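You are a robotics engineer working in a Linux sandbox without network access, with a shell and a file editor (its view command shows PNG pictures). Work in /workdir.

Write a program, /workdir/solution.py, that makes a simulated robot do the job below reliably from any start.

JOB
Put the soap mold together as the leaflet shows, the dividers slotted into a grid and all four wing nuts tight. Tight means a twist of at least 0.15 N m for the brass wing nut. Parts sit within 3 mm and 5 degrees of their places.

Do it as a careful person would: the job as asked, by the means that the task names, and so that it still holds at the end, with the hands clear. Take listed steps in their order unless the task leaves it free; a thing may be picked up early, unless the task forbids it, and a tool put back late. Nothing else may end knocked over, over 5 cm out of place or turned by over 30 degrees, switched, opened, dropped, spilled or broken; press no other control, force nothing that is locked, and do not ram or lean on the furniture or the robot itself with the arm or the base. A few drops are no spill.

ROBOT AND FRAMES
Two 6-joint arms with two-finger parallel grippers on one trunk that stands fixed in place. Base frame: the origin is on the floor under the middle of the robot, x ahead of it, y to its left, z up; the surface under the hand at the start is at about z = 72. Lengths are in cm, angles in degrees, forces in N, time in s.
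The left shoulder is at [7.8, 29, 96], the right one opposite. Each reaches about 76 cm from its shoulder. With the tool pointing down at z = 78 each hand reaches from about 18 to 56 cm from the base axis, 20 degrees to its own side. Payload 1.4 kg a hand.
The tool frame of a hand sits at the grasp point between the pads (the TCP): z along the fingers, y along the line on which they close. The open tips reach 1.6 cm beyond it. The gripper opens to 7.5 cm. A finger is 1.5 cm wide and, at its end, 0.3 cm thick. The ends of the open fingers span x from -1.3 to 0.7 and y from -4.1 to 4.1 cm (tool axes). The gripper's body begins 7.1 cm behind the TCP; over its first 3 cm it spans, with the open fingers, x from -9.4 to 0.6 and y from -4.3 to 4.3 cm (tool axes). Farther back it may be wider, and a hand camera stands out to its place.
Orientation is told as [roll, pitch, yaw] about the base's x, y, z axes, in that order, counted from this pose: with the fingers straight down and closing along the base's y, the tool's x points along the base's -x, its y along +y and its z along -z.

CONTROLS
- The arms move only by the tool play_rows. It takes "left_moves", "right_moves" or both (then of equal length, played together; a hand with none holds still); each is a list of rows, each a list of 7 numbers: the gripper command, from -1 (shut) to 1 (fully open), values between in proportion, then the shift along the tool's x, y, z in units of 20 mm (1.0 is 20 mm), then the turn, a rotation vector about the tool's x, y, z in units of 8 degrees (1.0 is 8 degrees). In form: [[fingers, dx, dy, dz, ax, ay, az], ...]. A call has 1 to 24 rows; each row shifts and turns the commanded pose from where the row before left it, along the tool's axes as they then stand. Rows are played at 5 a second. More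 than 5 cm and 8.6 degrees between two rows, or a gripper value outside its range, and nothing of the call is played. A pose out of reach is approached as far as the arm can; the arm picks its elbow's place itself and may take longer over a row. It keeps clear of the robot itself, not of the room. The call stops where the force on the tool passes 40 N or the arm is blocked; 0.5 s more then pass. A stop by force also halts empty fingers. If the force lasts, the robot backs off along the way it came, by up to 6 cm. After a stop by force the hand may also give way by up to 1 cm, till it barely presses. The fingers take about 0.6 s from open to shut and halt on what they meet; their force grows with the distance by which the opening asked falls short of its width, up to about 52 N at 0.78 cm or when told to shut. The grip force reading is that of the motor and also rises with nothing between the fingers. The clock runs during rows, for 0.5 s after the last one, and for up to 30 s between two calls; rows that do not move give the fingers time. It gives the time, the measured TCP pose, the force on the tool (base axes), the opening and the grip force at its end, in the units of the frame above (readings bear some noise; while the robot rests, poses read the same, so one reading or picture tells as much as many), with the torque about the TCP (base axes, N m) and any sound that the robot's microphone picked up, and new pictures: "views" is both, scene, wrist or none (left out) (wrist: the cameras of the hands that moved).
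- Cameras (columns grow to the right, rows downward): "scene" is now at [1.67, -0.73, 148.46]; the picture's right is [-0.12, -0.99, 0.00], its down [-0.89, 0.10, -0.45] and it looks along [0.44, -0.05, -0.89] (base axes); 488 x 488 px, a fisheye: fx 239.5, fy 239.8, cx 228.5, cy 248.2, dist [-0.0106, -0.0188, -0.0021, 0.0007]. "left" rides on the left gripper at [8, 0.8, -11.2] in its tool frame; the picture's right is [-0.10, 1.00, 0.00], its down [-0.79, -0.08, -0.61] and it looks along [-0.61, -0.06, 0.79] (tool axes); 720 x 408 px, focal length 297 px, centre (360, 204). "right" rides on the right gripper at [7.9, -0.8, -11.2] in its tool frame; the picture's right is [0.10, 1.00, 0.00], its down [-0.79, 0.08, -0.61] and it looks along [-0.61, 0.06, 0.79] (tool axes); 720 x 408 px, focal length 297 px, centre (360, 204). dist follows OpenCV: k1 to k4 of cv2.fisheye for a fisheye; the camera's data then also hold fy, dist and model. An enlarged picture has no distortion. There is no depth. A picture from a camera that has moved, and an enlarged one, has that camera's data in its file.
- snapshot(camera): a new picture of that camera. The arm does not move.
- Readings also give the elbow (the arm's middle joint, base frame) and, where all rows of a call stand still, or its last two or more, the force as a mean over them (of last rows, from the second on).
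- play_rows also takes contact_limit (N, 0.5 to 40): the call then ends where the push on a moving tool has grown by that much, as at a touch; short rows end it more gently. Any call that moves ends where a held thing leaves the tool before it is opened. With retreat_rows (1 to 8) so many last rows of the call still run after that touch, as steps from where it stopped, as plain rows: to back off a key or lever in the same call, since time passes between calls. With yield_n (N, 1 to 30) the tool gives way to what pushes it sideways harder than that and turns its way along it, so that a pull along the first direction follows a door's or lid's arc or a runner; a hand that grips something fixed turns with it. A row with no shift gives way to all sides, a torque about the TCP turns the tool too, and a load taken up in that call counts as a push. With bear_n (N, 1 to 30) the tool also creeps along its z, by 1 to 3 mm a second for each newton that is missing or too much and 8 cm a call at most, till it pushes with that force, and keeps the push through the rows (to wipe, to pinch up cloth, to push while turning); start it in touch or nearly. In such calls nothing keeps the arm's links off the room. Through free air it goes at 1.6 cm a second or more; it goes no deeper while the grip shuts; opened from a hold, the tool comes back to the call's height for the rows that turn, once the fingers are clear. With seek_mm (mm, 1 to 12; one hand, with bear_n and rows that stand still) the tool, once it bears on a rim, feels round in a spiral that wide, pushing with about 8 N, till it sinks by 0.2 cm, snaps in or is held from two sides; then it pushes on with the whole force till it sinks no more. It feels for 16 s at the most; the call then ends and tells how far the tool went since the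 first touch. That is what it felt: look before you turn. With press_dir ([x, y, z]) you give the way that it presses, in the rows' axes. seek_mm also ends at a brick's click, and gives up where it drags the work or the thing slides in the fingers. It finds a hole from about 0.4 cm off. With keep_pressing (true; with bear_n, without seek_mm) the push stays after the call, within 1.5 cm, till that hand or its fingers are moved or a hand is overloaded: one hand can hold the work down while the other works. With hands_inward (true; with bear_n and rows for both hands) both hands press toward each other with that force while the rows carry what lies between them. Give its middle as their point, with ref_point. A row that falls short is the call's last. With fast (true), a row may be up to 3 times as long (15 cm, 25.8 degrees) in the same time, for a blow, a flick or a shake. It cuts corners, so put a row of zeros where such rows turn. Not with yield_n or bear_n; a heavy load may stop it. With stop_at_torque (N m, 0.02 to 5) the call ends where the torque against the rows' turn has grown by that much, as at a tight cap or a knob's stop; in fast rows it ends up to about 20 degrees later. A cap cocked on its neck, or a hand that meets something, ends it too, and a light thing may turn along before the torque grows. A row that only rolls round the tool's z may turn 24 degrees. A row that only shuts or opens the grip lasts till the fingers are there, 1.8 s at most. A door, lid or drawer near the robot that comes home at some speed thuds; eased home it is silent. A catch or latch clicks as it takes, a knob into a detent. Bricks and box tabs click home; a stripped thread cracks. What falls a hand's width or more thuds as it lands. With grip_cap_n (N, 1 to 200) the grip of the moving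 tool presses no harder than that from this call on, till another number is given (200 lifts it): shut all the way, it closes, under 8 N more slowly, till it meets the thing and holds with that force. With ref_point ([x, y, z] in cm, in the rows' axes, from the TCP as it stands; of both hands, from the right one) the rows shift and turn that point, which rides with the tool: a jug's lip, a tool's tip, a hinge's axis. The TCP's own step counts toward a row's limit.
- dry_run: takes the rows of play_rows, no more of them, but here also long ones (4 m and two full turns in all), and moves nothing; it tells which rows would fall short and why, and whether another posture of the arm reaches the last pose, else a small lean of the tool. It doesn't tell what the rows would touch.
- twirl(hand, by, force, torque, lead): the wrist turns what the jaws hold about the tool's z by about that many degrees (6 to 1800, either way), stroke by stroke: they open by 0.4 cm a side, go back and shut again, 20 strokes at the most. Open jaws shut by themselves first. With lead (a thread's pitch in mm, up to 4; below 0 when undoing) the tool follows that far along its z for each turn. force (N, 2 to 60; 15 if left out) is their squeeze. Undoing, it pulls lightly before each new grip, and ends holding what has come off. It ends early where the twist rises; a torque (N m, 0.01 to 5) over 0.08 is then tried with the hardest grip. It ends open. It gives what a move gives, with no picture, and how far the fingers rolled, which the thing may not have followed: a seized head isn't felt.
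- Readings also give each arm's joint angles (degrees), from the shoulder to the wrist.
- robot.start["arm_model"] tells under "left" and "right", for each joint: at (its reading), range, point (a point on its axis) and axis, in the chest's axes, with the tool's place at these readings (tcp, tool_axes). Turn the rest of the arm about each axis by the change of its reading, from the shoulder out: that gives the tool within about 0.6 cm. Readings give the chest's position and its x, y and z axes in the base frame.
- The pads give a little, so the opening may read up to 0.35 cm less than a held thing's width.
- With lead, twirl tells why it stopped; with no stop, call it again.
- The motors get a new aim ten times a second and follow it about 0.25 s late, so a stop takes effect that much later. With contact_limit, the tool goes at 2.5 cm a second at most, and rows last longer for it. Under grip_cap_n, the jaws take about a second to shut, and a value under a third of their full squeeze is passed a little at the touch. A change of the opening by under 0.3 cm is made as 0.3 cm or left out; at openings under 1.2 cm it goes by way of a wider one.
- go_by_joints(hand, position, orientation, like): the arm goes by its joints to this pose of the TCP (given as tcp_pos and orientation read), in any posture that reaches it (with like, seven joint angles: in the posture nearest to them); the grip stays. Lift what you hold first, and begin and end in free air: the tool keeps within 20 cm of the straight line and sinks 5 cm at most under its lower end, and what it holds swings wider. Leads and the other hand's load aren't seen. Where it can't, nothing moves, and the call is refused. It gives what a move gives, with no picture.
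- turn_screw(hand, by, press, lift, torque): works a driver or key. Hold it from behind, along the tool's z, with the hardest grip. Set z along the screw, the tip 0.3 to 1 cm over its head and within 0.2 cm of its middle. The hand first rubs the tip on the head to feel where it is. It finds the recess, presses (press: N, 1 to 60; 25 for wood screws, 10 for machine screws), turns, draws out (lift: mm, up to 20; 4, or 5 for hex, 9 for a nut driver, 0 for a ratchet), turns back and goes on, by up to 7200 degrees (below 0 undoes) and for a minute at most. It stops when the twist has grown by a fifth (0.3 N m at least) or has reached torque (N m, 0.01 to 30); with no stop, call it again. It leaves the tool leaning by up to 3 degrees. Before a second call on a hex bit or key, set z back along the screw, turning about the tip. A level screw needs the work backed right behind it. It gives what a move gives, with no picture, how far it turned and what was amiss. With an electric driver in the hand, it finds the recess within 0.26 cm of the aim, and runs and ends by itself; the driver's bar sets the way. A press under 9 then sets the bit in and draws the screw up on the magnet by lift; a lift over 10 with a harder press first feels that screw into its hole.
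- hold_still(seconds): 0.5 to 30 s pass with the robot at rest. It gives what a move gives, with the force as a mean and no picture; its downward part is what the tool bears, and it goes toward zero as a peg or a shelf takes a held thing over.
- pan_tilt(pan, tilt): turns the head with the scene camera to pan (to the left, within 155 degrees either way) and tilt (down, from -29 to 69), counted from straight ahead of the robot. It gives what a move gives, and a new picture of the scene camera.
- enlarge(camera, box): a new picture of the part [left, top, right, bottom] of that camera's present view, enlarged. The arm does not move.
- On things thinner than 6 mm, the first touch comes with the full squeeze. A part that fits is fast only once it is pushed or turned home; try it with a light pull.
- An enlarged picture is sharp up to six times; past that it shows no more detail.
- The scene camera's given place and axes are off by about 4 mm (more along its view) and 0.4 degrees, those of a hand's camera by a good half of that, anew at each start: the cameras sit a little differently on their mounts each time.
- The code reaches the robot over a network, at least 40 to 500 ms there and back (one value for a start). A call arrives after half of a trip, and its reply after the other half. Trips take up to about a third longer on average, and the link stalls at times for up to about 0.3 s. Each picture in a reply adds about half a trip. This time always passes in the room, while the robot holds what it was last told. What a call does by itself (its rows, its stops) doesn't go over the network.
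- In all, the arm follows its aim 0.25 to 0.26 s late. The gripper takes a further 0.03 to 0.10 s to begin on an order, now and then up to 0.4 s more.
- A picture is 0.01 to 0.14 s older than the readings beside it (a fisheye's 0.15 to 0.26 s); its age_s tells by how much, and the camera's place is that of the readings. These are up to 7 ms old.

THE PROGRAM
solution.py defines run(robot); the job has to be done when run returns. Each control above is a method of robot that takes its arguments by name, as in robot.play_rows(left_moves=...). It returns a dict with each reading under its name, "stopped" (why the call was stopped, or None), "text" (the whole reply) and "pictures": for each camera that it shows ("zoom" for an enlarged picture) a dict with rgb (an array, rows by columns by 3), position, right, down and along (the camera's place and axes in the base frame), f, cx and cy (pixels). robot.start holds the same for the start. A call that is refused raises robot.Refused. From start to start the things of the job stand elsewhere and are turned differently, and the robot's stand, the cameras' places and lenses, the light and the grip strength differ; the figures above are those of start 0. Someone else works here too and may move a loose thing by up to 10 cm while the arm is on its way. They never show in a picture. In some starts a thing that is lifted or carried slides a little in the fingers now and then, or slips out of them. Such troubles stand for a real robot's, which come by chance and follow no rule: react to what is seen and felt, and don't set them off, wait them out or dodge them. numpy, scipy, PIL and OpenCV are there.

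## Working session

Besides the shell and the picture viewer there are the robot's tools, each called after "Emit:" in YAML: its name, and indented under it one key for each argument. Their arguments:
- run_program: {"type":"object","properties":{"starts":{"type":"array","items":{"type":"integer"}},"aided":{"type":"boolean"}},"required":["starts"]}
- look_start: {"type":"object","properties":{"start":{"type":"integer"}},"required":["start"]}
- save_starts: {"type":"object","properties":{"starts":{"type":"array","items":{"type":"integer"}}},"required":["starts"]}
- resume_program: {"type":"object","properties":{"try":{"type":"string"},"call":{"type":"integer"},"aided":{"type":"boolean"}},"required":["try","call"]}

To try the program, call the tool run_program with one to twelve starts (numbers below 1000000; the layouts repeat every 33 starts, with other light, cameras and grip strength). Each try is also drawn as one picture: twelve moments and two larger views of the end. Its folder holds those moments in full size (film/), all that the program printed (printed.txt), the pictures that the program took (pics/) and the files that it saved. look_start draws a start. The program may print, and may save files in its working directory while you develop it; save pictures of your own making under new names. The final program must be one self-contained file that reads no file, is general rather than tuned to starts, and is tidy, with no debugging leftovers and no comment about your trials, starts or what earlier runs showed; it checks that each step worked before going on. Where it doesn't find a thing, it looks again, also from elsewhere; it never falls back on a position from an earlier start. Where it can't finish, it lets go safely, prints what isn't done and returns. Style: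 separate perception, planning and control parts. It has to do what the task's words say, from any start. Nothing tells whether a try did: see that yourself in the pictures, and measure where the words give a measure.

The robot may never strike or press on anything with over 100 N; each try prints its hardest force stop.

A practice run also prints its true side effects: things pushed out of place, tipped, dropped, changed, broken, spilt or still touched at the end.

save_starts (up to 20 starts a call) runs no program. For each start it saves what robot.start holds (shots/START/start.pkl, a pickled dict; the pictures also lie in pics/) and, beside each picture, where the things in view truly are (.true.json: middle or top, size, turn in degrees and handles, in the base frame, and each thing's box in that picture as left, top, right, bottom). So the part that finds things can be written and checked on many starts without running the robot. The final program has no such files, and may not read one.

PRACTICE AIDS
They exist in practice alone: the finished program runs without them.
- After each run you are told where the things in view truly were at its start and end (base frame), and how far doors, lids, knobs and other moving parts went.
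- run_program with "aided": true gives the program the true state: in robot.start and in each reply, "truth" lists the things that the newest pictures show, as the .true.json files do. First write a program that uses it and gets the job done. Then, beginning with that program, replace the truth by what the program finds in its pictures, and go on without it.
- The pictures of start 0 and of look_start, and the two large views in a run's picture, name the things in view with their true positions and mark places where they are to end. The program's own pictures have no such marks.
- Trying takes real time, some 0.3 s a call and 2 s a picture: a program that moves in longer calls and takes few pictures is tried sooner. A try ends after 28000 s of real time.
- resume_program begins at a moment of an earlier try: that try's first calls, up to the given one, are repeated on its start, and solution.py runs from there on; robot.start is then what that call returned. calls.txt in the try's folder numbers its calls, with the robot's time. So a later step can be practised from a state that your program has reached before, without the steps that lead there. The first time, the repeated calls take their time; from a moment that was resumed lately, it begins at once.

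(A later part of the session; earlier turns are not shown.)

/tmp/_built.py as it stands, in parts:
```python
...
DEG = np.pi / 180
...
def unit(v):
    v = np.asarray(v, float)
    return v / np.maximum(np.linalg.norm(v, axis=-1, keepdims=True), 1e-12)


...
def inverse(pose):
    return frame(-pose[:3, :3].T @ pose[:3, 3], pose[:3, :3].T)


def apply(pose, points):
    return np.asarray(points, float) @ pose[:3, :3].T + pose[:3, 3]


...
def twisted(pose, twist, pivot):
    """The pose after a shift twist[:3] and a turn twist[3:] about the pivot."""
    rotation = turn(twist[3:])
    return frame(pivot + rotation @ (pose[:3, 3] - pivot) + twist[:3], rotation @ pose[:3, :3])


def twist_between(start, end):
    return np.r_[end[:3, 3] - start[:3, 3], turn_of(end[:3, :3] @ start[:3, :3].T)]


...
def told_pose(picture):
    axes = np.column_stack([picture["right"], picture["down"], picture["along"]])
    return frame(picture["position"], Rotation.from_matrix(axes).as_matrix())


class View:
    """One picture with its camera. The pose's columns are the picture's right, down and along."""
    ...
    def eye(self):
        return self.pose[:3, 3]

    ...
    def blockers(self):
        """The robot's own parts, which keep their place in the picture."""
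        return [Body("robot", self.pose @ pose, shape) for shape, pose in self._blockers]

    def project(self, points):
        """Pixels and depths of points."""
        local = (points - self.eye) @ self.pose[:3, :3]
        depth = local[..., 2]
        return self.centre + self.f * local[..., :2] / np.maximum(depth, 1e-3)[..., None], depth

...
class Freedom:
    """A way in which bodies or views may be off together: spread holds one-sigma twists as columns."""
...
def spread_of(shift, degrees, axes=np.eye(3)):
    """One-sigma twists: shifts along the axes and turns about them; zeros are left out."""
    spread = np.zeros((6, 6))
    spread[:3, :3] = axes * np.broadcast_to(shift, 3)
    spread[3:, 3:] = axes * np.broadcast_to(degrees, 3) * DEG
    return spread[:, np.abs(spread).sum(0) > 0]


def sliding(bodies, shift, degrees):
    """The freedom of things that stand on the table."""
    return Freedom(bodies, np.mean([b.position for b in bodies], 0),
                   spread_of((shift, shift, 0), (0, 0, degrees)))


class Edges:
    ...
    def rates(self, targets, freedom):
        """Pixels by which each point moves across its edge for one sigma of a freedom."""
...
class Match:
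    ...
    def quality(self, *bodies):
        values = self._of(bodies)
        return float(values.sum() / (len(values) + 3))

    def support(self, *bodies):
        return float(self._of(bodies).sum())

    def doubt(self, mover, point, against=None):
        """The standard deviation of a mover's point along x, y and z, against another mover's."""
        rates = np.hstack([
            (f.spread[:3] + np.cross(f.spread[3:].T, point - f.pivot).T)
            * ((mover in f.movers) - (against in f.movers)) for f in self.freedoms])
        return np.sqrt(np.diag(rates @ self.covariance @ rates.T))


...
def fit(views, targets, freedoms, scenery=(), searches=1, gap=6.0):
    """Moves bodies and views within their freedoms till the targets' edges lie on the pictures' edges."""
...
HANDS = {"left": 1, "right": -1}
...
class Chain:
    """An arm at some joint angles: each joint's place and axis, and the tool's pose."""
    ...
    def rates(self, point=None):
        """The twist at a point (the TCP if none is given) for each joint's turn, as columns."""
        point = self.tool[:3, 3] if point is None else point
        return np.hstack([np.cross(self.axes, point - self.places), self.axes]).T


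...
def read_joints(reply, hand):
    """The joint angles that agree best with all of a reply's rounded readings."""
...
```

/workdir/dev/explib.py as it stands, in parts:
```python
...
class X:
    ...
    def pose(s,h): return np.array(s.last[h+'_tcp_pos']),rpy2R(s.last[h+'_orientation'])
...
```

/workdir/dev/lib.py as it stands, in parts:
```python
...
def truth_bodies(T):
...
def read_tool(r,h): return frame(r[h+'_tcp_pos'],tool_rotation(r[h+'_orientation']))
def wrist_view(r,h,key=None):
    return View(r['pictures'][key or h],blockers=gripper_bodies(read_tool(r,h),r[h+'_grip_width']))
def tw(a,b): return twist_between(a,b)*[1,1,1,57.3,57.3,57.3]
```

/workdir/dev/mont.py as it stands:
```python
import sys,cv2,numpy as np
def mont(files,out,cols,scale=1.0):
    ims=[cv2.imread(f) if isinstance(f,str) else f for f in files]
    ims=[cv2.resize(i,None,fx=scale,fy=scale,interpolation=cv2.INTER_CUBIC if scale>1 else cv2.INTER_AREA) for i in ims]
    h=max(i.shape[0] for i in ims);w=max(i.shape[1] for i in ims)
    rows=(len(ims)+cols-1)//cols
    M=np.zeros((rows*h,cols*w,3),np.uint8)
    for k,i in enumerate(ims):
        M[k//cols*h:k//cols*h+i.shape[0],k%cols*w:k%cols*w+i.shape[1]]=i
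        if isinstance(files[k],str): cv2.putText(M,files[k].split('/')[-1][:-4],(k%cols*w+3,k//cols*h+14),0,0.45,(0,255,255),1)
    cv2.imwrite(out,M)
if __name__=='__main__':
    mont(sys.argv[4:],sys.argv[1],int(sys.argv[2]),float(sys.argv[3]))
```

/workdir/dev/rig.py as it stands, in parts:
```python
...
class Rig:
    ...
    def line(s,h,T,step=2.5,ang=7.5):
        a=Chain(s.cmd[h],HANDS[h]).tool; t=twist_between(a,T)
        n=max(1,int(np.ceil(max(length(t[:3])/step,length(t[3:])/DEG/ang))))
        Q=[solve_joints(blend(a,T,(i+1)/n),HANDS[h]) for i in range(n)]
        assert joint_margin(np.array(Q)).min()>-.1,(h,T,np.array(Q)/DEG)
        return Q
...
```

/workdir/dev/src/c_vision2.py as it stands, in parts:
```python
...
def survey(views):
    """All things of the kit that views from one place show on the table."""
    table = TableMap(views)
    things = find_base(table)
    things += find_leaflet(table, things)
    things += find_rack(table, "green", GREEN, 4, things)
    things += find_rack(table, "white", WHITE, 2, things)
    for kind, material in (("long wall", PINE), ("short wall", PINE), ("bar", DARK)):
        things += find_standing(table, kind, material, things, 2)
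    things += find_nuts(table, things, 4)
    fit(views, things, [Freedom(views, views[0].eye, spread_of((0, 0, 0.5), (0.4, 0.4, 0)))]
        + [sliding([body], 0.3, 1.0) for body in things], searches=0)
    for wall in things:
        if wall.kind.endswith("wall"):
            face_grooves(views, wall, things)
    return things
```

```bash
cd /workdir; python3 - <<'E'
p='dev/src/c_vision2.py'; s=open(p).read()
a=s.index('    fit(views, things, [Freedom(views'); b=s.index('    for wall in things:')
s=s[:a]+s[b:]
open(p,'w').write(s)
E
cat > dev/t11.py <<'E'
from lib import *
out={}
for i in (0,3,4,5):
    L=pickle.load(open(f'runs/011_start{i}/log.pkl','rb'))
    B=[b for b in truth_bodies(L[0][2]['truth'])]
    V=[View(l[2]['pictures']['zoom']) for l in L if l[0]=='enlarge'][:3]
    T=[b for b in B if b.kind!='nut']
    fit(V,T,[Freedom(V,V[0].eye,spread_of(.5,.5))],B)
    print('head',tw(V[0].told,V[0].pose))
    S=survey(V); B+=[s for s in S if s.kind in('base','leaflet','white rack','green rack')]
    T=[b for b in B if b.kind in('base','long wall','short wall','bar','nut','white divider')]
    W=[];prev=None
    for k,(n,kw,r,c) in enumerate(L):
        if n!='play_rows':continue
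        h='left' if 'left_moves' in kw else 'right'
        v=wrist_view(r,h);tool=read_tool(r,h)
        m=fit([v],T,[Freedom([v],tool[:3,3],spread_of(.7,(2.5,2.5,4)))],B,searches=3)
        W.append((h,v,tool,read_joints(r,h),c[h],read_joints(L[k-1][2],h)))
    for it in range(2):
        VV=V+[w[1] for w in W]
        m=fit(VV,T,[Freedom(V,V[0].eye,spread_of(.2,.2))]+[Freedom([w[1]],w[2][:3,3],spread_of(.3,.5)) for w in W]+[sliding([b],.04,.3) if b.kind not in('base','nut') else sliding([b],.2,1) for b in T],B,searches=0,gap=8)
    R=[]
    for h,v,tool,q,c,q0 in W:
        m=fit([v],T,[Freedom([v],tool[:3,3],spread_of(.7,1))],B,searches=0)
        true=v.pose@inverse(v.told)@tool
        R.append(dict(h=h,q=q,cmd=c,q0=q0,tool=tool,true=true,quality=m.quality(),support=m.support(),cov=m.covariance))
        if i==0: print(h,'%.2f %4d'%(m.quality(),m.support()),tw(tool,true),q/DEG,m.doubt(v,tool[:3,3]))
    out[i]=R
pickle.dump(out,open('/tmp/calib.pkl','wb'))
E
time python3 dev/t11.py
```

```text
head [-0.22 -0.39  0.82  0.07  0.33 -0.02]
left 0.72  496 [ 0.37  0.19 -0.3  -1.32 -1.23  5.69] [ -2.39  29.99  -4.38 -25.6   -0.22 103.18] [0.03 0.02 0.03]
left 0.60  520 [ 0.24 -0.03 -0.56 -1.19 -1.81  5.78] [  3.02  31.58  -9.93 -22.03   0.06  36.04] [0.03 0.02 0.03]
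left 0.69  560 [ 0.17  0.21 -0.39 -1.19 -1.76  5.76] [  3.15  42.26 -20.51 -21.95  -0.2   58.39] [0.03 0.02 0.02]
left 0.56  284 [ 0.51  0.04 -0.51 -1.3  -0.16  6.17] [-35.43  49.93 -36.03 -14.19  -0.06 102.71] [0.03 0.04 0.04]
left 0.64  443 [ 0.17 -0.24 -0.07 -3.8  -0.88  4.38] [-14.67  -7.27  37.14 -58.62   4.68  64.6 ] [0.04 0.03 0.04]
left 0.64  625 [ 0.12 -0.08 -0.14 -2.61  0.45  4.79] [  0.3   31.84  -6.32 -43.82 -21.95  26.91] [0.03 0.01 0.02]
left 0.69  404 [ 0.41  0.27 -0.33 -1.36 -1.6   5.47] [  3.3   30.59  -4.93 -25.22  -0.45 109.88] [0.04 0.03 0.03]
left 0.71  386 [ 0.3   0.29 -0.28 -1.22 -1.77  5.75] [  7.55  34.53  -4.16 -30.74  -0.05  96.52] [0.03 0.02 0.03]
left 0.71  418 [ 0.36  0.44 -0.27 -1.13 -1.44  6.24] [  5.46  28.91   6.73 -34.99   0.03  91.32] [0.02 0.02 0.03]
left 0.71  614 [ 0.33  0.26 -0.46 -1.42 -1.49  6.13] [-10.72  48.83 -31.8  -17.39  -0.01  70.72] [0.03 0.01 0.02]
left 0.70  536 [ 0.18  0.23 -0.43 -1.53 -1.37  5.97] [-14.93  54.87 -41.19 -14.03   0.19  69.21] [0.03 0.01 0.02]
left 0.56  455 [ 0.01  0.2  -0.58 -2.7   0.48  5.46] [-22.25  44.6  -30.94 -30.99  -7.57  -7.62] [0.03 0.02 0.02]
left 0.57  247 [-0.14  0.3  -1.05 -1.64 -0.52  6.16] [-34.22  60.74 -52.04  -9.59  -0.25 -49.99] [0.03 0.03 0.03]
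left 0.59  418 [-0.39  0.33 -0.79 -1.91 -1.91  6.02] [ -1.27  47.95 -35.71 -11.69   0.31 -98.06] [0.04 0.02 0.04]
left 0.55  595 [-0.1   0.   -0.41 -3.15 -0.31  4.64] [ 10.53  20.79  13.02 -52.37 -20.04 -65.54] [0.02 0.01 0.02]
left 0.53  283 [-0.15  0.19 -0.97 -1.59 -0.6   5.9 ] [-32.26  51.95 -39.35 -13.26  -0.35 -52.07] [0.04 0.02 0.04]
left 0.56  375 [-0.41  0.27 -0.76 -1.51 -1.34  6.18] [ -25.58   34.44  -12.39  -21.54    0.05 -111.12] [0.04 0.02 0.02]
left 0.51  581 [ 0.14  0.09 -0.5  -1.56  0.55  4.79] [ 29.44  39.84 -22.2  -13.63 -33.11 -41.32] [0.04 0.02 0.03]
left 0.52  397 [-0.31  0.28 -0.37 -2.45  0.82  5.35] [ -6.46  25.76   0.6  -40.47 -22.54 -78.1 ] [0.03 0.02 0.02]
left 0.60  742 [-0.06  0.07 -0.69 -1.88 -1.05  6.  ] [-21.28  41.01 -30.8  -10.54  -0.29  -3.14] [0.03 0.02 0.02]
left 0.58  368 [-0.21  0.07 -0.63 -2.55 -0.24  5.26] [-18.78  39.12 -15.97 -37.93  -2.38 -67.76] [0.05 0.02 0.02]
left 0.54  340 [-0.05  0.36 -0.76 -1.63 -0.16  6.27] [-31.61  40.83 -20.47 -21.09  -0.45 -74.85] [0.04 0.02 0.04]
right 0.64  399 [ 0.29 -0.09  0.1   0.05  0.62 -1.3 ] [ 17.95  33.26 -18.24 -15.34   0.    46.86] [0.04 0.04 0.04]
right 0.61  591 [ 0.39 -0.12  0.29  0.84  0.69 -0.67] [ -0.26  35.61 -17.72 -18.26   0.18  23.96] [0.04 0.02 0.03]
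right 0.70  439 [ 0.08 -0.32  0.29  0.33  0.3  -1.08] [  1.24  51.03 -35.2  -16.28  -0.   -51.01] [0.03 0.03 0.02]
right 0.61  625 [ 0.39 -0.31  0.19  0.82  0.82 -1.2 ] [  2.93  53.68 -40.59 -13.4    0.08  33.72] [0.03 0.01 0.02]
right 0.60  554 [ 0.08 -0.12  0.13  0.11  0.99 -0.81] [ 38.21  33.43 -10.5  -34.96 -28.74  10.27] [0.03 0.02 0.02]
right 0.64  370 [ 0.18  0.01  0.1  -0.22  0.5  -1.08] [ 15.6   58.28 -47.85 -10.94  -0.47 -75.65] [0.02 0.02 0.02]
right 0.71  315 [-0.08  0.02  0.12  0.85  0.37 -0.25] [  5.65  25.25   5.43 -57.6  -16.16  -7.89] [0.05 0.07 0.03]
right 0.61  280 [-0.07 -0.09  0.25 -0.22 -0.16 -1.09] [  5.75  30.17   1.36 -31.92  -0.24 -71.36] [0.03 0.03 0.02]
right 0.72  326 [ 0.01 -0.09  0.3   0.01 -0.12 -1.48] [  6.01  35.41 -22.49 -13.18  -0.1  -68.3 ] [0.06 0.06 0.04]
right 0.60  435 [ 0.37 -0.25  0.24  1.02  0.6  -0.66] [  2.61  43.66 -30.69 -13.23  -0.19   8.14] [0.04 0.02 0.04]
right 0.62  274 [ 0.19 -0.14  0.14 -0.27  0.43 -1.26] [ 11.53  41.29 -21.87 -18.68  -0.05 -85.18] [0.03 0.03 0.03]
right 0.72  335 [ 0.04  0.04  0.36  0.46  0.4  -1.  ] [ -5.9   41.31 -19.57 -21.8   -0.31 -71.7 ] [0.03 0.04 0.02]
right 0.64  521 [ 0.25 -0.55  0.04 -0.03  1.41 -0.86] [ 51.18  48.25 -42.29 -23.12 -14.59  15.62] [0.04 0.03 0.05]
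right 0.63  592 [ 0.4  -0.16  0.17  0.47  1.   -0.94] [  9.13  56.14 -46.2  -11.01  -0.23  39.3 ] [0.02 0.01 0.02]
right 0.60  619 [ 0.21 -0.24  0.22 -0.    0.49 -1.07] [ 26.42  41.54 -30.92  -9.75   0.14 -47.99] [0.02 0.02 0.01]
right 0.60  552 [ 0.43 -0.04  0.25  0.81  0.93 -0.84] [  0.54  38.7  -18.51 -19.46  -0.16  34.88] [0.04 0.02 0.03]
right 0.53  467 [ 0.34 -0.46  0.29  0.75  0.85 -0.77] [ 13.86  55.31 -45.55 -10.33  -0.16  -8.61] [0.03 0.02 0.03]
right 0.70  410 [ 0.15  0.04  0.21  0.1   0.36 -0.91] [  5.65  36.14 -17.25 -18.04   0.05 -46.78] [0.03 0.03 0.02]
right 0.65  283 [ 0.45 -0.18  0.18  0.97  1.11 -1.14] [  9.26  28.83  -8.48 -23.1   -9.15  42.28] [0.06 0.03 0.05]
right 0.56  688 [-0.12 -0.32  0.16 -0.01  0.86 -0.52] [ 37.7    7.77  30.26 -65.66 -16.18 -13.23] [0.02 0.02 0.02]
right 0.57  373 [-0.11 -0.77 -0.31  0.76  0.78 -0.08] [ 25.24  25.53  10.4  -71.47  15.36 -71.02] [0.03 0.03 0.03]
right 0.62  665 [ 0.23 -0.18  0.28  0.71  0.91 -0.7 ] [ 13.75  47.02 -26.95 -20.73   0.13  11.95] [0.02 0.01 0.02]
head [-0.14  0.46 -0.25 -0.27  0.34  0.08]
head [-0.39 -0.    0.72  0.61  0.33  0.12]
head [ 0.59  0.19  0.33 -0.    0.14 -0.27]
real	1m38.498s
user	2m31.598s
sys	0m1.481s
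```

```bash
cd /workdir; cat > dev/t12.py <<'E'
from lib import *
D=pickle.load(open('/tmp/calib.pkl','rb'))
def grav(c):
    # masses at: upper mid, forearm mid, wrist, hand
    P=[(c.places[1]+c.places[2])/2,(c.places[2]+c.places[3])/2,c.places[4],apply(c.tool,[-4,0,-9])]
    M=[1.2,1.0,.7,.8];first=[2,3,4,6]
    t=np.zeros(6)
    for p,m,f in zip(P,M,first): t+=(np.arange(6)<f)*(c.rates(p)[2]*-m*9.81/100)
    return t
def design(r,parts):
    s=HANDS[r['h']];c=Chain(r['q'],s);J=c.rates();R=c.tool[:3,:3];cols=[];sig=[]
    def add(M,sg): cols.append(M);sig.extend(np.broadcast_to(sg,M.shape[1]))
    if 'off' in parts: add(J*DEG,3)
    if 'mount' in parts:
        M=np.zeros((6,6));M[:3,:3]=R;M[3:,3:]=R*DEG;M[:3,3:]=np.cross(R.T*DEG,-R@[8,0,-11.2]).T;add(M,[.25]*3+[.3]*3)
    if 'mountbig' in parts:
        M=np.zeros((6,6));M[:3,:3]=R;M[3:,3:]=R*DEG;add(M,[.5]*3+[4]*3)
    if 'base' in parts:
        M=np.eye(6);M[3:,3:]*=DEG;M[:3,3:]=np.cross(np.eye(3)*DEG,c.tool[:3,3]-c.places[0]).T;add(M,.5)
    if 'sag' in parts: add((J*grav(c)*DEG)[:,1:5],1)
    if 'gsign' in parts: add((J*np.tanh(grav(c)/.1)*DEG)[:,3:],1)
    if 'back' in parts: add(J*np.sign(r['q']-r['q0'])*DEG,.5)
    if 'gain' in parts: add(J*r['q']*DEG,1)
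    if 'sin' in parts: add(np.hstack([J*np.sin(r['q']),J*np.cos(r['q'])])*DEG,1)
    if 'sin2' in parts: add(np.hstack([J*np.sin(2*r['q']),J*np.cos(2*r['q'])])*DEG,.5)
    return np.hstack(cols),np.array(sig)
W=np.array([1/.05]*3+[1/(.12*DEG)]*3)
def tryit(parts,show=False):
    res=[];loo=[]
    for i,R in D.items():
        for h in HANDS:
            RR=[r for r in R if r['h']==h and r['quality']>.4]
            A=np.array([design(r,parts)[0] for r in RR]);sig=design(RR[0],parts)[1]
            y=np.array([twist_between(Chain(r['q'],HANDS[h]).tool,r['true']) for r in RR])
            def solve(A,y):
                a=(A*W[:,None]*sig).reshape(-1,len(sig));b=(y*W).ravel()
                return np.linalg.solve(a.T@a+np.eye(len(sig)),a.T@b)*sig
            x=solve(A,y);res.append(y-A@x)
            for k in range(len(y)):
                m=np.arange(len(y))!=k;loo.append(y[k]-A[k]@solve(A[m],y[m]))
            if show:print(i,h[0],len(RR),x)
    u=np.array([1,1,1,57.3,57.3,57.3])
    print(parts,'res',np.vstack(res).std(0)*u,'loo',np.array(loo).std(0)*u)
if __name__=='__main__':
  for p in (['off'],['mountbig'],['off','mount'],['off','mountbig'],['off','mountbig','base'],['off','mountbig','sag'],['off','mountbig','back'],['off','mountbig','gain'],['off','mountbig','sin'],['off','mountbig','sin2'],['off','mountbig','gsign'],['off','mountbig','sag','back'],['off','mountbig','sag','back','gsign'],['off','mountbig','sag','back','sin'],['off','mountbig','sag','back','sin','gsign','base']): tryit(p)
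  tryit(['off','mountbig','sag','back'],True)
E
python3 dev/t12.py
```

```text
['off'] res [0.33 0.37 0.23 0.36 0.35 0.24] loo [0.35 0.39 0.24 0.38 0.36 0.25]
['mountbig'] res [0.22 0.48 0.29 1.84 2.33 0.47] loo [0.23 0.5  0.31 1.93 2.44 0.49]
['off', 'mount'] res [0.27 0.3  0.22 0.32 0.31 0.24] loo [0.3  0.34 0.24 0.35 0.34 0.25]
['off', 'mountbig'] res [0.27 0.3  0.22 0.32 0.31 0.24] loo [0.3  0.34 0.24 0.35 0.34 0.25]
['off', 'mountbig', 'base'] res [0.09 0.12 0.09 0.24 0.25 0.23] loo [0.12 0.14 0.11 0.28 0.28 0.24]
['off', 'mountbig', 'sag'] res [0.22 0.28 0.11 0.35 0.35 0.24] loo [0.25 0.32 0.14 0.4  0.4  0.26]
['off', 'mountbig', 'back'] res [0.23 0.23 0.2  0.32 0.32 0.23] loo [0.27 0.28 0.23 0.37 0.37 0.25]
['off', 'mountbig', 'gain'] res [0.16 0.15 0.13 0.31 0.33 0.37] loo [0.2  0.18 0.16 0.36 0.38 0.42]
['off', 'mountbig', 'sin'] res [0.16 0.15 0.11 0.3  0.33 0.36] loo [0.21 0.18 0.16 0.35 0.39 0.45]
['off', 'mountbig', 'sin2'] res [0.16 0.15 0.12 0.3  0.33 0.36] loo [0.21 0.19 0.18 0.35 0.4  0.45]
['off', 'mountbig', 'gsign'] res [0.25 0.27 0.21 0.34 0.32 0.23] loo [0.28 0.32 0.23 0.39 0.37 0.26]
['off', 'mountbig', 'sag', 'back'] res [0.2  0.22 0.11 0.33 0.33 0.22] loo [0.24 0.27 0.15 0.39 0.39 0.25]
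['off', 'mountbig', 'sag', 'back', 'gsign'] res [0.2  0.22 0.11 0.34 0.33 0.22] loo [0.24 0.28 0.15 0.4  0.4  0.26]
['off', 'mountbig', 'sag', 'back', 'sin'] res [0.15 0.12 0.11 0.29 0.29 0.32] loo [0.22 0.15 0.17 0.35 0.37 0.42]
['off', 'mountbig', 'sag', 'back', 'sin', 'gsign', 'base'] res [0.08 0.08 0.07 0.21 0.22 0.12] loo [0.11 0.11 0.11 0.28 0.29 0.17]
0 l 22 [ 0.89 -3.16  1.95 -2.42 -1.33  2.    0.02 -0.11  0.54 -0.07 -0.09 -3.01  0.17  0.1   0.5   0.62 -0.1  -0.08 -0.12 -0.06 -0.04 -0.11]
0 r 22 [-0.26  2.22 -2.19  0.23  0.32  0.11 -0.   -0.21 -0.91 -0.46 -0.26  0.82 -0.05  0.22  0.03 -1.33 -0.14 -0.07 -0.05 -0.04 -0.07 -0.06]
3 l 22 [-2.33 -4.81  8.24 -5.12  3.85 -0.98 -0.3   0.08  0.18 -0.2  -0.21  1.33  0.21 -0.77  0.5   2.1  -0.02 -0.17 -0.19 -0.11 -0.11 -0.16]
3 r 22 [-0.29  7.31 -7.86  4.24 -0.77 -0.85  0.4  -0.07 -1.28 -0.17 -0.25  1.85 -0.26  0.54  0.12 -1.57 -0.27 -0.01  0.05 -0.04  0.03 -0.13]
4 l 22 [ 0.97 -2.24  0.74 -1.3  -1.79  1.28  0.14 -0.05  0.31 -0.05 -0.04 -2.04  0.14  0.14  0.62  0.13 -0.07  0.02  0.    0.03 -0.01 -0.08]
4 r 22 [ 0.78  1.5  -1.03 -0.14 -1.53  0.61  0.04  0.16 -0.33 -0.03 -0.31 -1.88 -0.02  0.05  0.04 -1.65 -0.11 -0.06  0.   -0.03 -0.06  0.  ]
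5 l 22 [  0.45   5.93 -13.29   6.85   0.48  -1.28   0.38   0.04   0.4    0.14   0.17   2.08  -0.15   1.37  -0.55  -5.56  -0.51   0.05   0.18  -0.14  -0.24  -0.03]
5 r 22 [-2.21  4.33 -4.74  1.76  4.43  0.04  0.   -0.23 -1.2  -0.18 -0.23  1.07 -0.11  0.43  0.27 -1.36 -0.2  -0.01  0.05  0.07 -0.09 -0.07]
['off', 'mountbig', 'sag', 'back'] res [0.2  0.22 0.11 0.33 0.33 0.22] loo [0.24 0.27 0.15 0.39 0.39 0.25]
```

```bash
cd /workdir; sed -i 's/add(M,.5)$/add(M,[1,1,1,2,2,2])/' dev/t12.py; cat > dev/t13.py <<'E'
from t12 import *
b=['off','mount','base']
for p in ([],['sag'],['back'],['gain'],['sin'],['sin2'],['gsign'],['sag','back'],['sag','back','gsign'],['sag','back','gain'],['sag','back','sin'],['sag','back','sin2']): tryit(b+p)
tryit(b+['sag','back'],True)
E
python3 dev/t13.py
```

```text
['off', 'mount', 'base'] res [0.09 0.12 0.09 0.24 0.25 0.23] loo [0.12 0.14 0.12 0.28 0.28 0.24]
['off', 'mount', 'base', 'sag'] res [0.09 0.11 0.08 0.22 0.24 0.23] loo [0.11 0.13 0.1  0.27 0.28 0.25]
['off', 'mount', 'base', 'back'] res [0.09 0.09 0.08 0.23 0.23 0.15] loo [0.12 0.11 0.1  0.27 0.27 0.17]
['off', 'mount', 'base', 'gain'] res [0.09 0.11 0.08 0.22 0.23 0.19] loo [0.11 0.13 0.1  0.27 0.28 0.23]
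['off', 'mount', 'base', 'sin'] res [0.08 0.11 0.08 0.22 0.23 0.18] loo [0.11 0.14 0.11 0.27 0.28 0.24]
['off', 'mount', 'base', 'sin2'] res [0.09 0.11 0.08 0.22 0.23 0.18] loo [0.12 0.14 0.12 0.27 0.28 0.24]
['off', 'mount', 'base', 'gsign'] res [0.09 0.12 0.09 0.23 0.23 0.21] loo [0.11 0.14 0.11 0.28 0.27 0.24]
['off', 'mount', 'base', 'sag', 'back'] res [0.09 0.08 0.07 0.22 0.22 0.15] loo [0.11 0.1  0.09 0.27 0.27 0.17]
['off', 'mount', 'base', 'sag', 'back', 'gsign'] res [0.09 0.08 0.07 0.22 0.22 0.14] loo [0.11 0.1  0.09 0.28 0.28 0.17]
['off', 'mount', 'base', 'sag', 'back', 'gain'] res [0.08 0.08 0.07 0.22 0.22 0.14] loo [0.11 0.11 0.1  0.27 0.28 0.17]
['off', 'mount', 'base', 'sag', 'back', 'sin'] res [0.08 0.08 0.07 0.21 0.22 0.13] loo [0.12 0.11 0.11 0.27 0.29 0.18]
['off', 'mount', 'base', 'sag', 'back', 'sin2'] res [0.08 0.08 0.07 0.21 0.22 0.13] loo [0.12 0.11 0.12 0.27 0.29 0.18]
0 l 22 [ 0.51  0.2  -0.56 -1.49 -1.54  5.1   0.06  0.12  0.55 -0.06 -0.1  -0.09 -0.57  0.25 -0.13  0.08 -0.98  0.23  0.06  0.14  0.32  0.83 -0.2  -0.02 -0.01 -0.05 -0.07 -0.1 ]
0 r 22 [-0.18 -0.15  2.01  0.86  0.6  -0.62  0.06 -0.35 -0.94 -0.47 -0.26  0.12  0.5   0.07 -0.74 -0.32 -0.09 -0.08  0.04 -0.47  0.43 -0.91 -0.11 -0.06 -0.04 -0.04 -0.05 -0.05]
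3 l 22 [-0.7  -1.25  0.23 -1.89  4.02 -3.57 -0.27 -0.07  0.33 -0.1  -0.22  0.06 -1.18 -0.89 -0.75 -0.34 -0.55 -0.31  0.12 -0.22  0.69  1.14 -0.12 -0.09 -0.1  -0.06 -0.03 -0.16]
3 r 22 [-0.01  0.57  1.61  3.53 -0.69 -2.91  0.49 -0.21 -0.81 -0.16 -0.19  0.09  1.66  0.13 -0.46 -0.13 -0.39 -0.    0.02 -0.34  0.56  0.79 -0.11 -0.1  -0.09 -0.07 -0.04 -0.1 ]
4 l 22 [ 0.26 -0.24  0.59 -0.83 -2.06  3.86  0.17  0.13  0.21 -0.1  -0.03 -0.08 -0.2   0.54 -0.21  0.2  -0.73  0.11  0.07 -0.06  0.4   0.53 -0.12  0.05  0.08 -0.02 -0.03 -0.08]
4 r 22 [ 0.28  0.1   1.92  0.14 -1.4   2.72  0.11  0.26 -0.4  -0.04 -0.28 -0.11  0.28  0.36 -0.52 -0.1  -0.3   0.12  0.05 -0.42  0.42 -0.96 -0.09 -0.07 -0.01 -0.   -0.06  0.01]
5 l 22 [ 0.15  0.15 -0.62  4.95 -0.41 -3.07  0.29 -0.11  0.2   0.08 -0.    0.06  1.89 -0.07 -0.57  0.43 -0.94  0.07  0.07  0.09  0.73  0.24 -0.19 -0.12 -0.06 -0.07 -0.05 -0.12]
5 r 22 [-0.66  0.87  0.76  1.74  4.79 -2.18  0.06 -0.31 -0.76 -0.19 -0.25  0.12  1.   -0.9  -0.11 -0.54  0.1  -0.29  0.01 -0.22  0.26 -1.04 -0.12 -0.02  0.04  0.01 -0.07 -0.05]
['off', 'mount', 'base', 'sag', 'back'] res [0.09 0.08 0.07 0.22 0.22 0.15] loo [0.11 0.1  0.09 0.27 0.27 0.17]
```

```bash
cd /workdir
cat > dev/t14.py <<'E'
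from lib import *
ims=[]
for i,h in ((0,'left'),(0,'right'),(3,'left')):
    L=pickle.load(open(f'runs/011_start{i}/log.pkl','rb'))
    R=[r for n,kw,r,c in L if n=='play_rows' and h+'_moves' in kw]
    med=np.mean([r['pictures'][h]['rgb'] for r in R],0)
    v=wrist_view(R[0],h)
    k=4;x0,y0=210,140
    im=cv2.resize((255*(med[y0:y0+110,x0:x0+330,::-1]/255)**.6).astype(np.uint8),None,fx=k,fy=k,interpolation=cv2.INTER_CUBIC)
    for b in v.blockers[:2]:
        for s in b.shape.solids[:2]:
            for a,c,_,_ in s.edges:
                p=v.project(apply(b.pose,[a,c]))[0];p=((p-[x0,y0]+.5)*k-.5)*16
                cv2.line(im,tuple(p[0].astype(int).tolist()),tuple(p[1].astype(int).tolist()),(0,255,255),1,cv2.LINE_AA,4)
    ims.append(im);print(R[0][h+'_grip_width'])
mont(ims,'/tmp/m.png',1)
E
python3 dev/t14.py
```

```text
7.5
7.5
7.5
```

View /tmp/m.png

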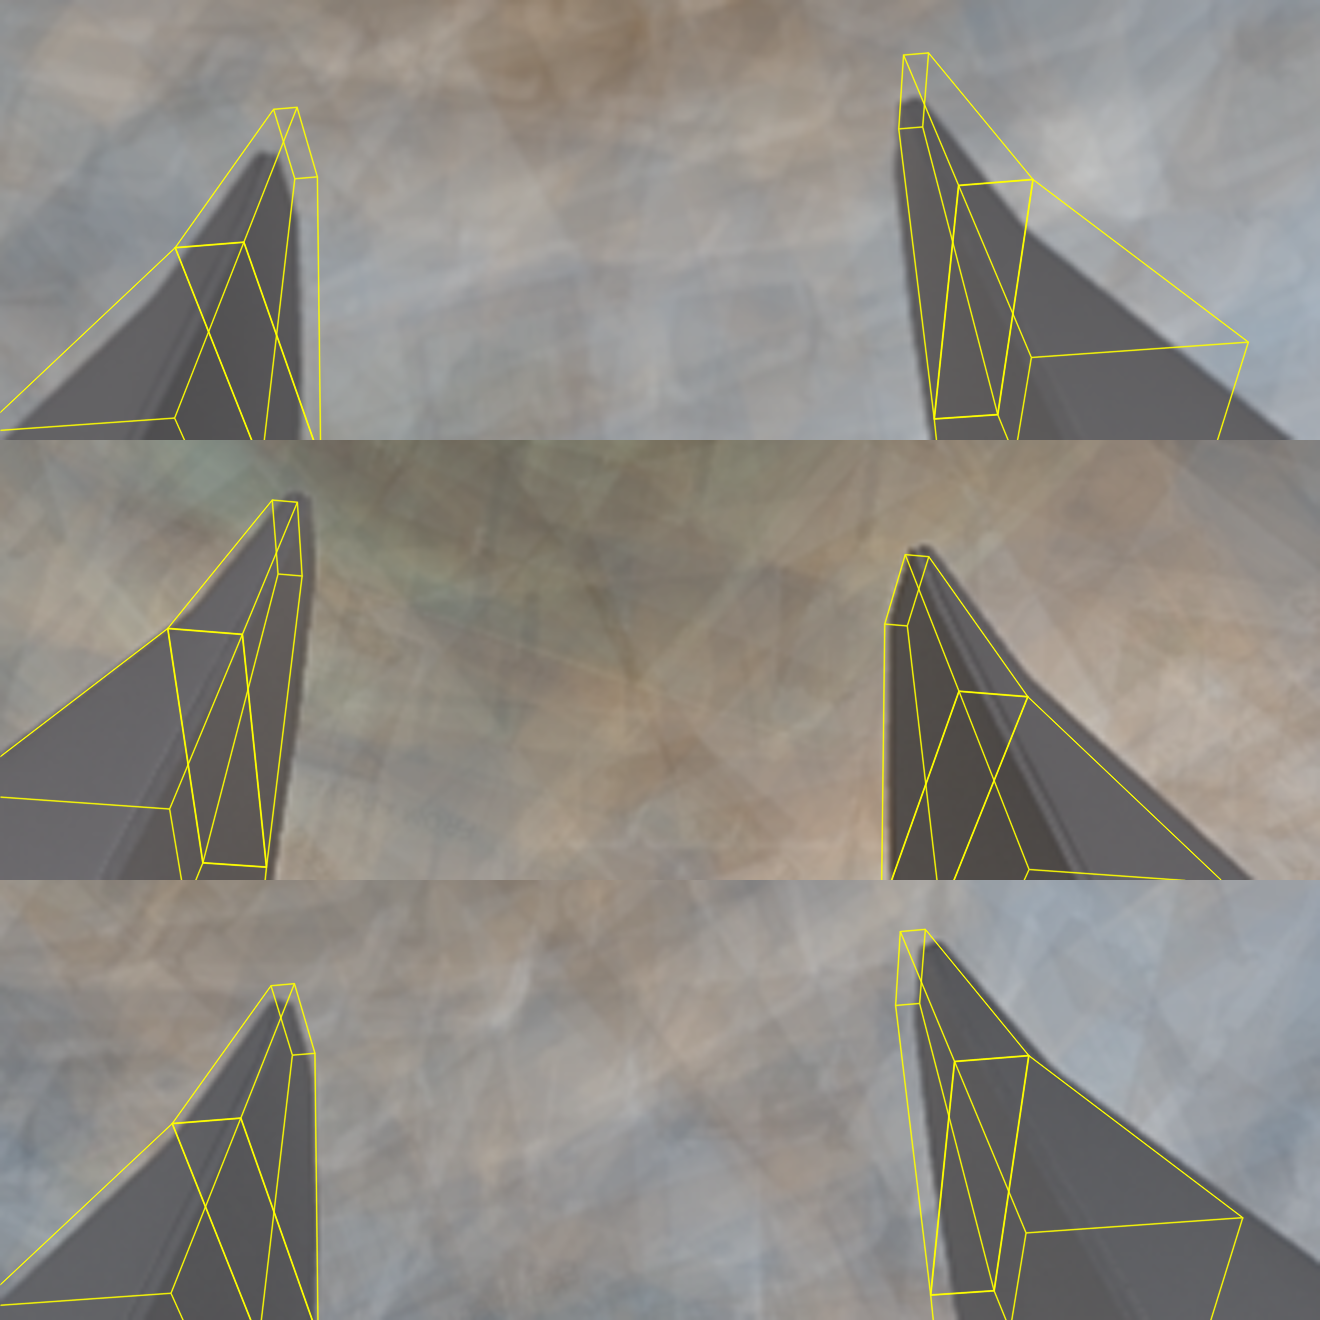

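```bash
cd /workdir; cat > dev/t15.py <<'E'
from lib import *
from scipy.optimize import least_squares
data=[]
for i in (0,3,4,5):
    L=pickle.load(open(f'runs/011_start{i}/log.pkl','rb'))
    for h in HANDS:
        R=[r for n,kw,r,c in L if n=='play_rows' and h+'_moves' in kw]
        data.append((i,h,np.mean([r['pictures'][h]['rgb'] for r in R],0),inverse(read_tool(R[0],h))@told_pose(R[0]['pictures'][h]),1))
for i in range(20):
    if i in(0,3,4,5):continue
    s=pickle.load(open(f'shots/{i}/start.pkl','rb'))
    for h in HANDS: data.append((i,h,s['pictures'][h]['rgb'].astype(float),inverse(read_tool(s,h))@told_pose(s['pictures'][h]),.5))
for h in HANDS: print(np.mean([d[3] for d in data if d[1]==h],0).round(4).tolist())
sh0=np.array([1.6,.25,.7,-.9,2.1,-3.8,-.35,-2.7,-4.5])
def pts(sh):
    tip,t0,t1,z1,t2,z2,b0,b1,b2=sh
    segs=[((.7,t0,tip),(.7,t1,z1),8),((.7,t1,z1),(.7,t2,z2),12),((b0,0,tip),(b1,0,-1.2),8),((b1,0,-1.2),(b2,0,-3.0),6),((.7,0,tip),(b0,0,tip),2),((.7,0,tip),(.7,t0,tip),1)]
    P=[];T=[]
    for a,b,n in segs:
        a,b=np.array(a),np.array(b)
        for t in (np.arange(n)+.5)/n: P.append(a+(b-a)*t);T.append(unit(b-a))
    P=np.array(P)+[0,3.75,0];T=np.array(T)
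    return np.vstack([P,P*[1,-1,1]]),np.vstack([T,T*[1,-1,1]])
def proj(cam,m,P):
    c=twisted(cam,m*[1,1,1,DEG,DEG,DEG],cam[:3,3]);l=(P-c[:3,3])@c[:3,:3]
    return np.array([359.5,203.5])+297.3*l[:,:2]/l[:,2:]
def measure(d,m,sh,reach):
    P,T=pts(sh);p=proj(d[3],m,P);t=unit(proj(d[3],m,P+.01*T)-p);n=t[:,::-1]*[1,-1]
    half=len(P)//2
    for s in(slice(0,half),slice(half,None)):
        n[s]*=np.sign(((p[s]-p[s].mean(0))*n[s]).sum(1))[:,None]
    o=np.arange(-reach,reach+.1,.25);g=cv2.GaussianBlur(d[2].mean(2).astype(np.float32),(0,0),.8)
    G=(p[:,None]+n[:,None]*o[:,None]).astype(np.float32)
    v=cv2.remap(g,G,None,cv2.INTER_LINEAR);dv=ndimage.gaussian_filter1d(v,2,axis=1,order=1)/(v+20)**.5
    return p,n,o,dv
M=np.zeros((len(data),6));sh=sh0.copy()
rng=np.random.default_rng(0)
for k,d in enumerate(data):
    p,n,o,dv=measure(d,M[k],sh,22);P,_=pts(sh);f=np.tanh(ndimage.gaussian_filter1d(np.maximum(dv,0),4,axis=1)*6)
    J=np.array([((proj(d[3],e*.01,P)-p)*n).sum(1)/.01 for e in np.eye(6)[:3]])
    S=rng.standard_normal((30000,3))*.25;idx=np.clip(np.rint((S@J+22)*4),0,len(o)-1).astype(int)
    M[k,:3]=S[f[np.arange(len(P)),idx].mean(1).argmax()]
for it in range(4):
    obs=[]
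    for k,d in enumerate(data):
        p,n,o,dv=measure(d,M[k],sh,4 if it<2 else 2);j=dv.argmax(1);obs.append((p+n*o[j][:,None],n,np.clip(dv.max(1)*6,0,1)*d[4]))
    def res(x):
        P,_=pts(x[:9]);m=x[9:].reshape(-1,6)
        r=[((proj(d[3],m[k],P)-obs[k][0])*obs[k][1]).sum(1)*obs[k][2]/.4 for k,d in enumerate(data)]
        r=[np.sign(a)*np.sqrt(np.log1p(a*a)) for a in r]
        return np.concatenate(r+[(m/([.22]*3+[.25]*3)).ravel(),(x[:9]-sh0)/np.array([.02]+[1]*8)])
    x=least_squares(res,np.r_[sh,M.ravel()],max_nfev=6).x;sh=x[:9];M=x[9:].reshape(-1,6)
    print(sh.round(3).tolist(),M.mean(0),M.std(0))
print(M[:8])
E
time python3 dev/t15.py
```

```text
[[-0.0973, -0.7869, -0.6093, 7.9545], [0.9953, -0.0769, -0.0596, 0.7729], [0.0, -0.6122, 0.7907, -11.3161], [0.0, 0.0, 0.0, 1.0]]
[[0.0975, -0.787, -0.6092, 7.9517], [0.9952, 0.0772, 0.0597, -0.7812], [0.0001, -0.6122, 0.7907, -11.1902], [0.0, 0.0, 0.0, 1.0]]
[1.558, 0.245, 0.724, -1.128, 2.346, -4.862, -0.547, -2.506, -3.529] [ 0.06  0.04  0.16 -0.01  0.06 -0.  ] [0.2  0.19 0.28 0.12 0.09 0.08]
[1.549, 0.244, 0.726, -1.142, 2.406, -5.147, -0.513, -2.555, -3.668] [ 0.06  0.04  0.14 -0.02  0.06  0.01] [0.2  0.19 0.29 0.15 0.1  0.09]
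[1.548, 0.242, 0.722, -1.14, 1.777, -3.674, -0.522, -2.558, -3.684] [ 0.05  0.04  0.14 -0.02  0.06  0.01] [0.2  0.2  0.29 0.13 0.08 0.1 ]
[1.548, 0.243, 0.721, -1.14, 1.868, -3.886, -0.52, -2.558, -3.678] [ 0.05  0.04  0.14 -0.01  0.06  0.01] [0.21 0.2  0.29 0.12 0.08 0.1 ]
[[ 0.19  0.18  0.63  0.03  0.06  0.08]
 [-0.04 -0.16 -0.26 -0.17  0.06 -0.03]
 [-0.14 -0.11  0.51 -0.13  0.07  0.24]
 [ 0.41 -0.09 -0.39  0.04  0.1  -0.14]
 [ 0.2   0.22  0.43  0.1   0.04  0.11]
 [ 0.02  0.28  0.17  0.05  0.2  -0.26]
 [ 0.19 -0.11  0.29 -0.02  0.33  0.09]
 [-0.07 -0.32 -0.19 -0.11  0.05 -0.01]]
real	0m13.367s
user	0m18.625s
sys	0m0.352s
```

```bash
cd /workdir; cat > dev/t16.py <<'E'
from lib import *
L=pickle.load(open('runs/009_start0/log.pkl','rb'))
for k in (3,4,7,8):
    n,kw,r=L[k]
    for c,p in r['pictures'].items(): print(n,kw,c,{a:b for a,b in p.items() if a!='rgb'},list(r.keys())[:6])
L=pickle.load(open('runs/011_start0/log.pkl','rb'))
for k in (4,5):
    n,kw,r,_=L[k]
    for c,p in r['pictures'].items(): print(n,kw,c,{a:b for a,b in p.items() if a!='rgb'},r.get('time'))
print([ (l[0],l[2].get('time')) for l in L[:12]])
print(L[8][2]['text'])
for h in HANDS:
    A=np.array([tw(np.eye(4),inverse(read_tool(s,h))@told_pose(s['pictures'][h])) for s in (pickle.load(open(f'shots/{i}/start.pkl','rb')) for i in range(20))]);print(A.mean(0),A.std(0))
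E
python3 dev/t16.py
```

```text
snapshot {'camera': 'left'} left {'position': array([34.16, 16.19, 96.06]), 'right': array([ 0.09,  1.  , -0.  ]), 'down': array([ 0.79, -0.07,  0.61]), 'along': array([ 0.61, -0.06, -0.79]), 'f': 297.3, 'cx': 360.0, 'cy': 204.0, 'age_s': 0.091} ['stopped', 'text', 'taken', 'truth', 'pictures']
enlarge {'camera': 'left', 'box': [258, 7, 464, 123]} zoom {'position': array([34.16, 16.19, 96.06]), 'right': array([ 0.09,  1.  , -0.  ]), 'down': array([ 0.79, -0.07,  0.61]), 'along': array([ 0.61, -0.06, -0.79]), 'f': 1039.1, 'cx': 356.5, 'cy': 689.8, 'age_s': 0.11} ['stopped', 'text', '3.50 times; it has an f, cx and cy of its own', 'truth', 'pictures']
enlarge {'camera': 'left', 'box': [269, 5, 449, 107]} zoom {'position': array([32.78,  5.56, 93.67]), 'right': array([ 0.1 ,  0.99, -0.01]), 'down': array([ 0.78, -0.08,  0.62]), 'along': array([ 0.61, -0.07, -0.79]), 'f': 1189.2, 'cx': 364.0, 'cy': 796.0, 'age_s': 0.089} ['stopped', 'text', '4.00 times; it has an f, cx and cy of its own', 'truth', 'pictures']
enlarge {'camera': 'scene', 'box': [68, 175, 218, 325]} zoom {'position': array([  2.34,   0.01, 149.08]), 'right': array([ 0., -1.,  0.]), 'down': array([-0.85, -0.  , -0.53]), 'along': array([ 0.53,  0.  , -0.85]), 'f': 610.3, 'cx': 514.7, 'cy': 237.5, 'age_s': 0.235} None
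enlarge {'camera': 'scene', 'box': [158, 175, 308, 325]} zoom {'position': array([  2.34,   0.01, 149.08]), 'right': array([ 0., -1.,  0.]), 'down': array([-0.85, -0.  , -0.53]), 'along': array([ 0.53,  0.  , -0.85]), 'f': 722.4, 'cx': 228.2, 'cy': 237.5, 'age_s': 0.231} None
[('start', 0.0), ('go_by_joints', 2.0), ('go_by_joints', 4.1), ('pan_tilt', 5.4), ('enlarge', None), ('enlarge', None), ('enlarge', None), ('go_by_joints', 8.3), ('play_rows', 13.4), ('play_rows', 17.7), ('play_rows', 19.9), ('play_rows', 23.0)]
time: 13.4
left_tcp_pos: [46.66, 23.94, 89.67]
left_orientation: [0.0, 0.1, 100.8]
left_ft_force: [-2.6, -1.0, 0.1]
left_ft_torque: [-0.01, 0.01, -0.05]
left_grip_width: 7.5
left_gripper_force: 0.2
left_joint angles: [2.4, 30.0, 0.0, 85.6, 64.4, 89.9, 103.2]
left_elbow: [21.21, 29.4, 118.91]
right_tcp_pos: [14.06, -56.24, 96.81]
right_orientation: [-0.4, 0.2, -60.1]
right_ft_force: [1.6, -2.9, 1.3]
right_ft_torque: [-0.04, 0.0, 0.02]
right_grip_width: 7.5
right_gripper_force: 0.0
right_joint angles: [-71.0, 10.0, 0.0, 96.4, 73.7, 90.4, -10.9]
right_elbow: [8.18, -36.19, 122.0]
left joints allow a turn about the tool's z of: [230.0, -10.0]
chest position: [0.0, -0.0, 96.0]
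chest axes: [[1.0, 0.0, 0.0], [0.0, 1.0, 0.0], [0.0, 0.0, 1.0]]
head pan, tilt: [0.1, 58.1]
[  7.95   0.77 -11.31 -28.46 -31.38  91.76] [0.03 0.04 0.02 0.05 0.07 0.05]
[  7.95  -0.78 -11.19 -30.57 -27.72  81.1 ] [0.01 0.01 0.02 0.05 0.07 0.05]
```

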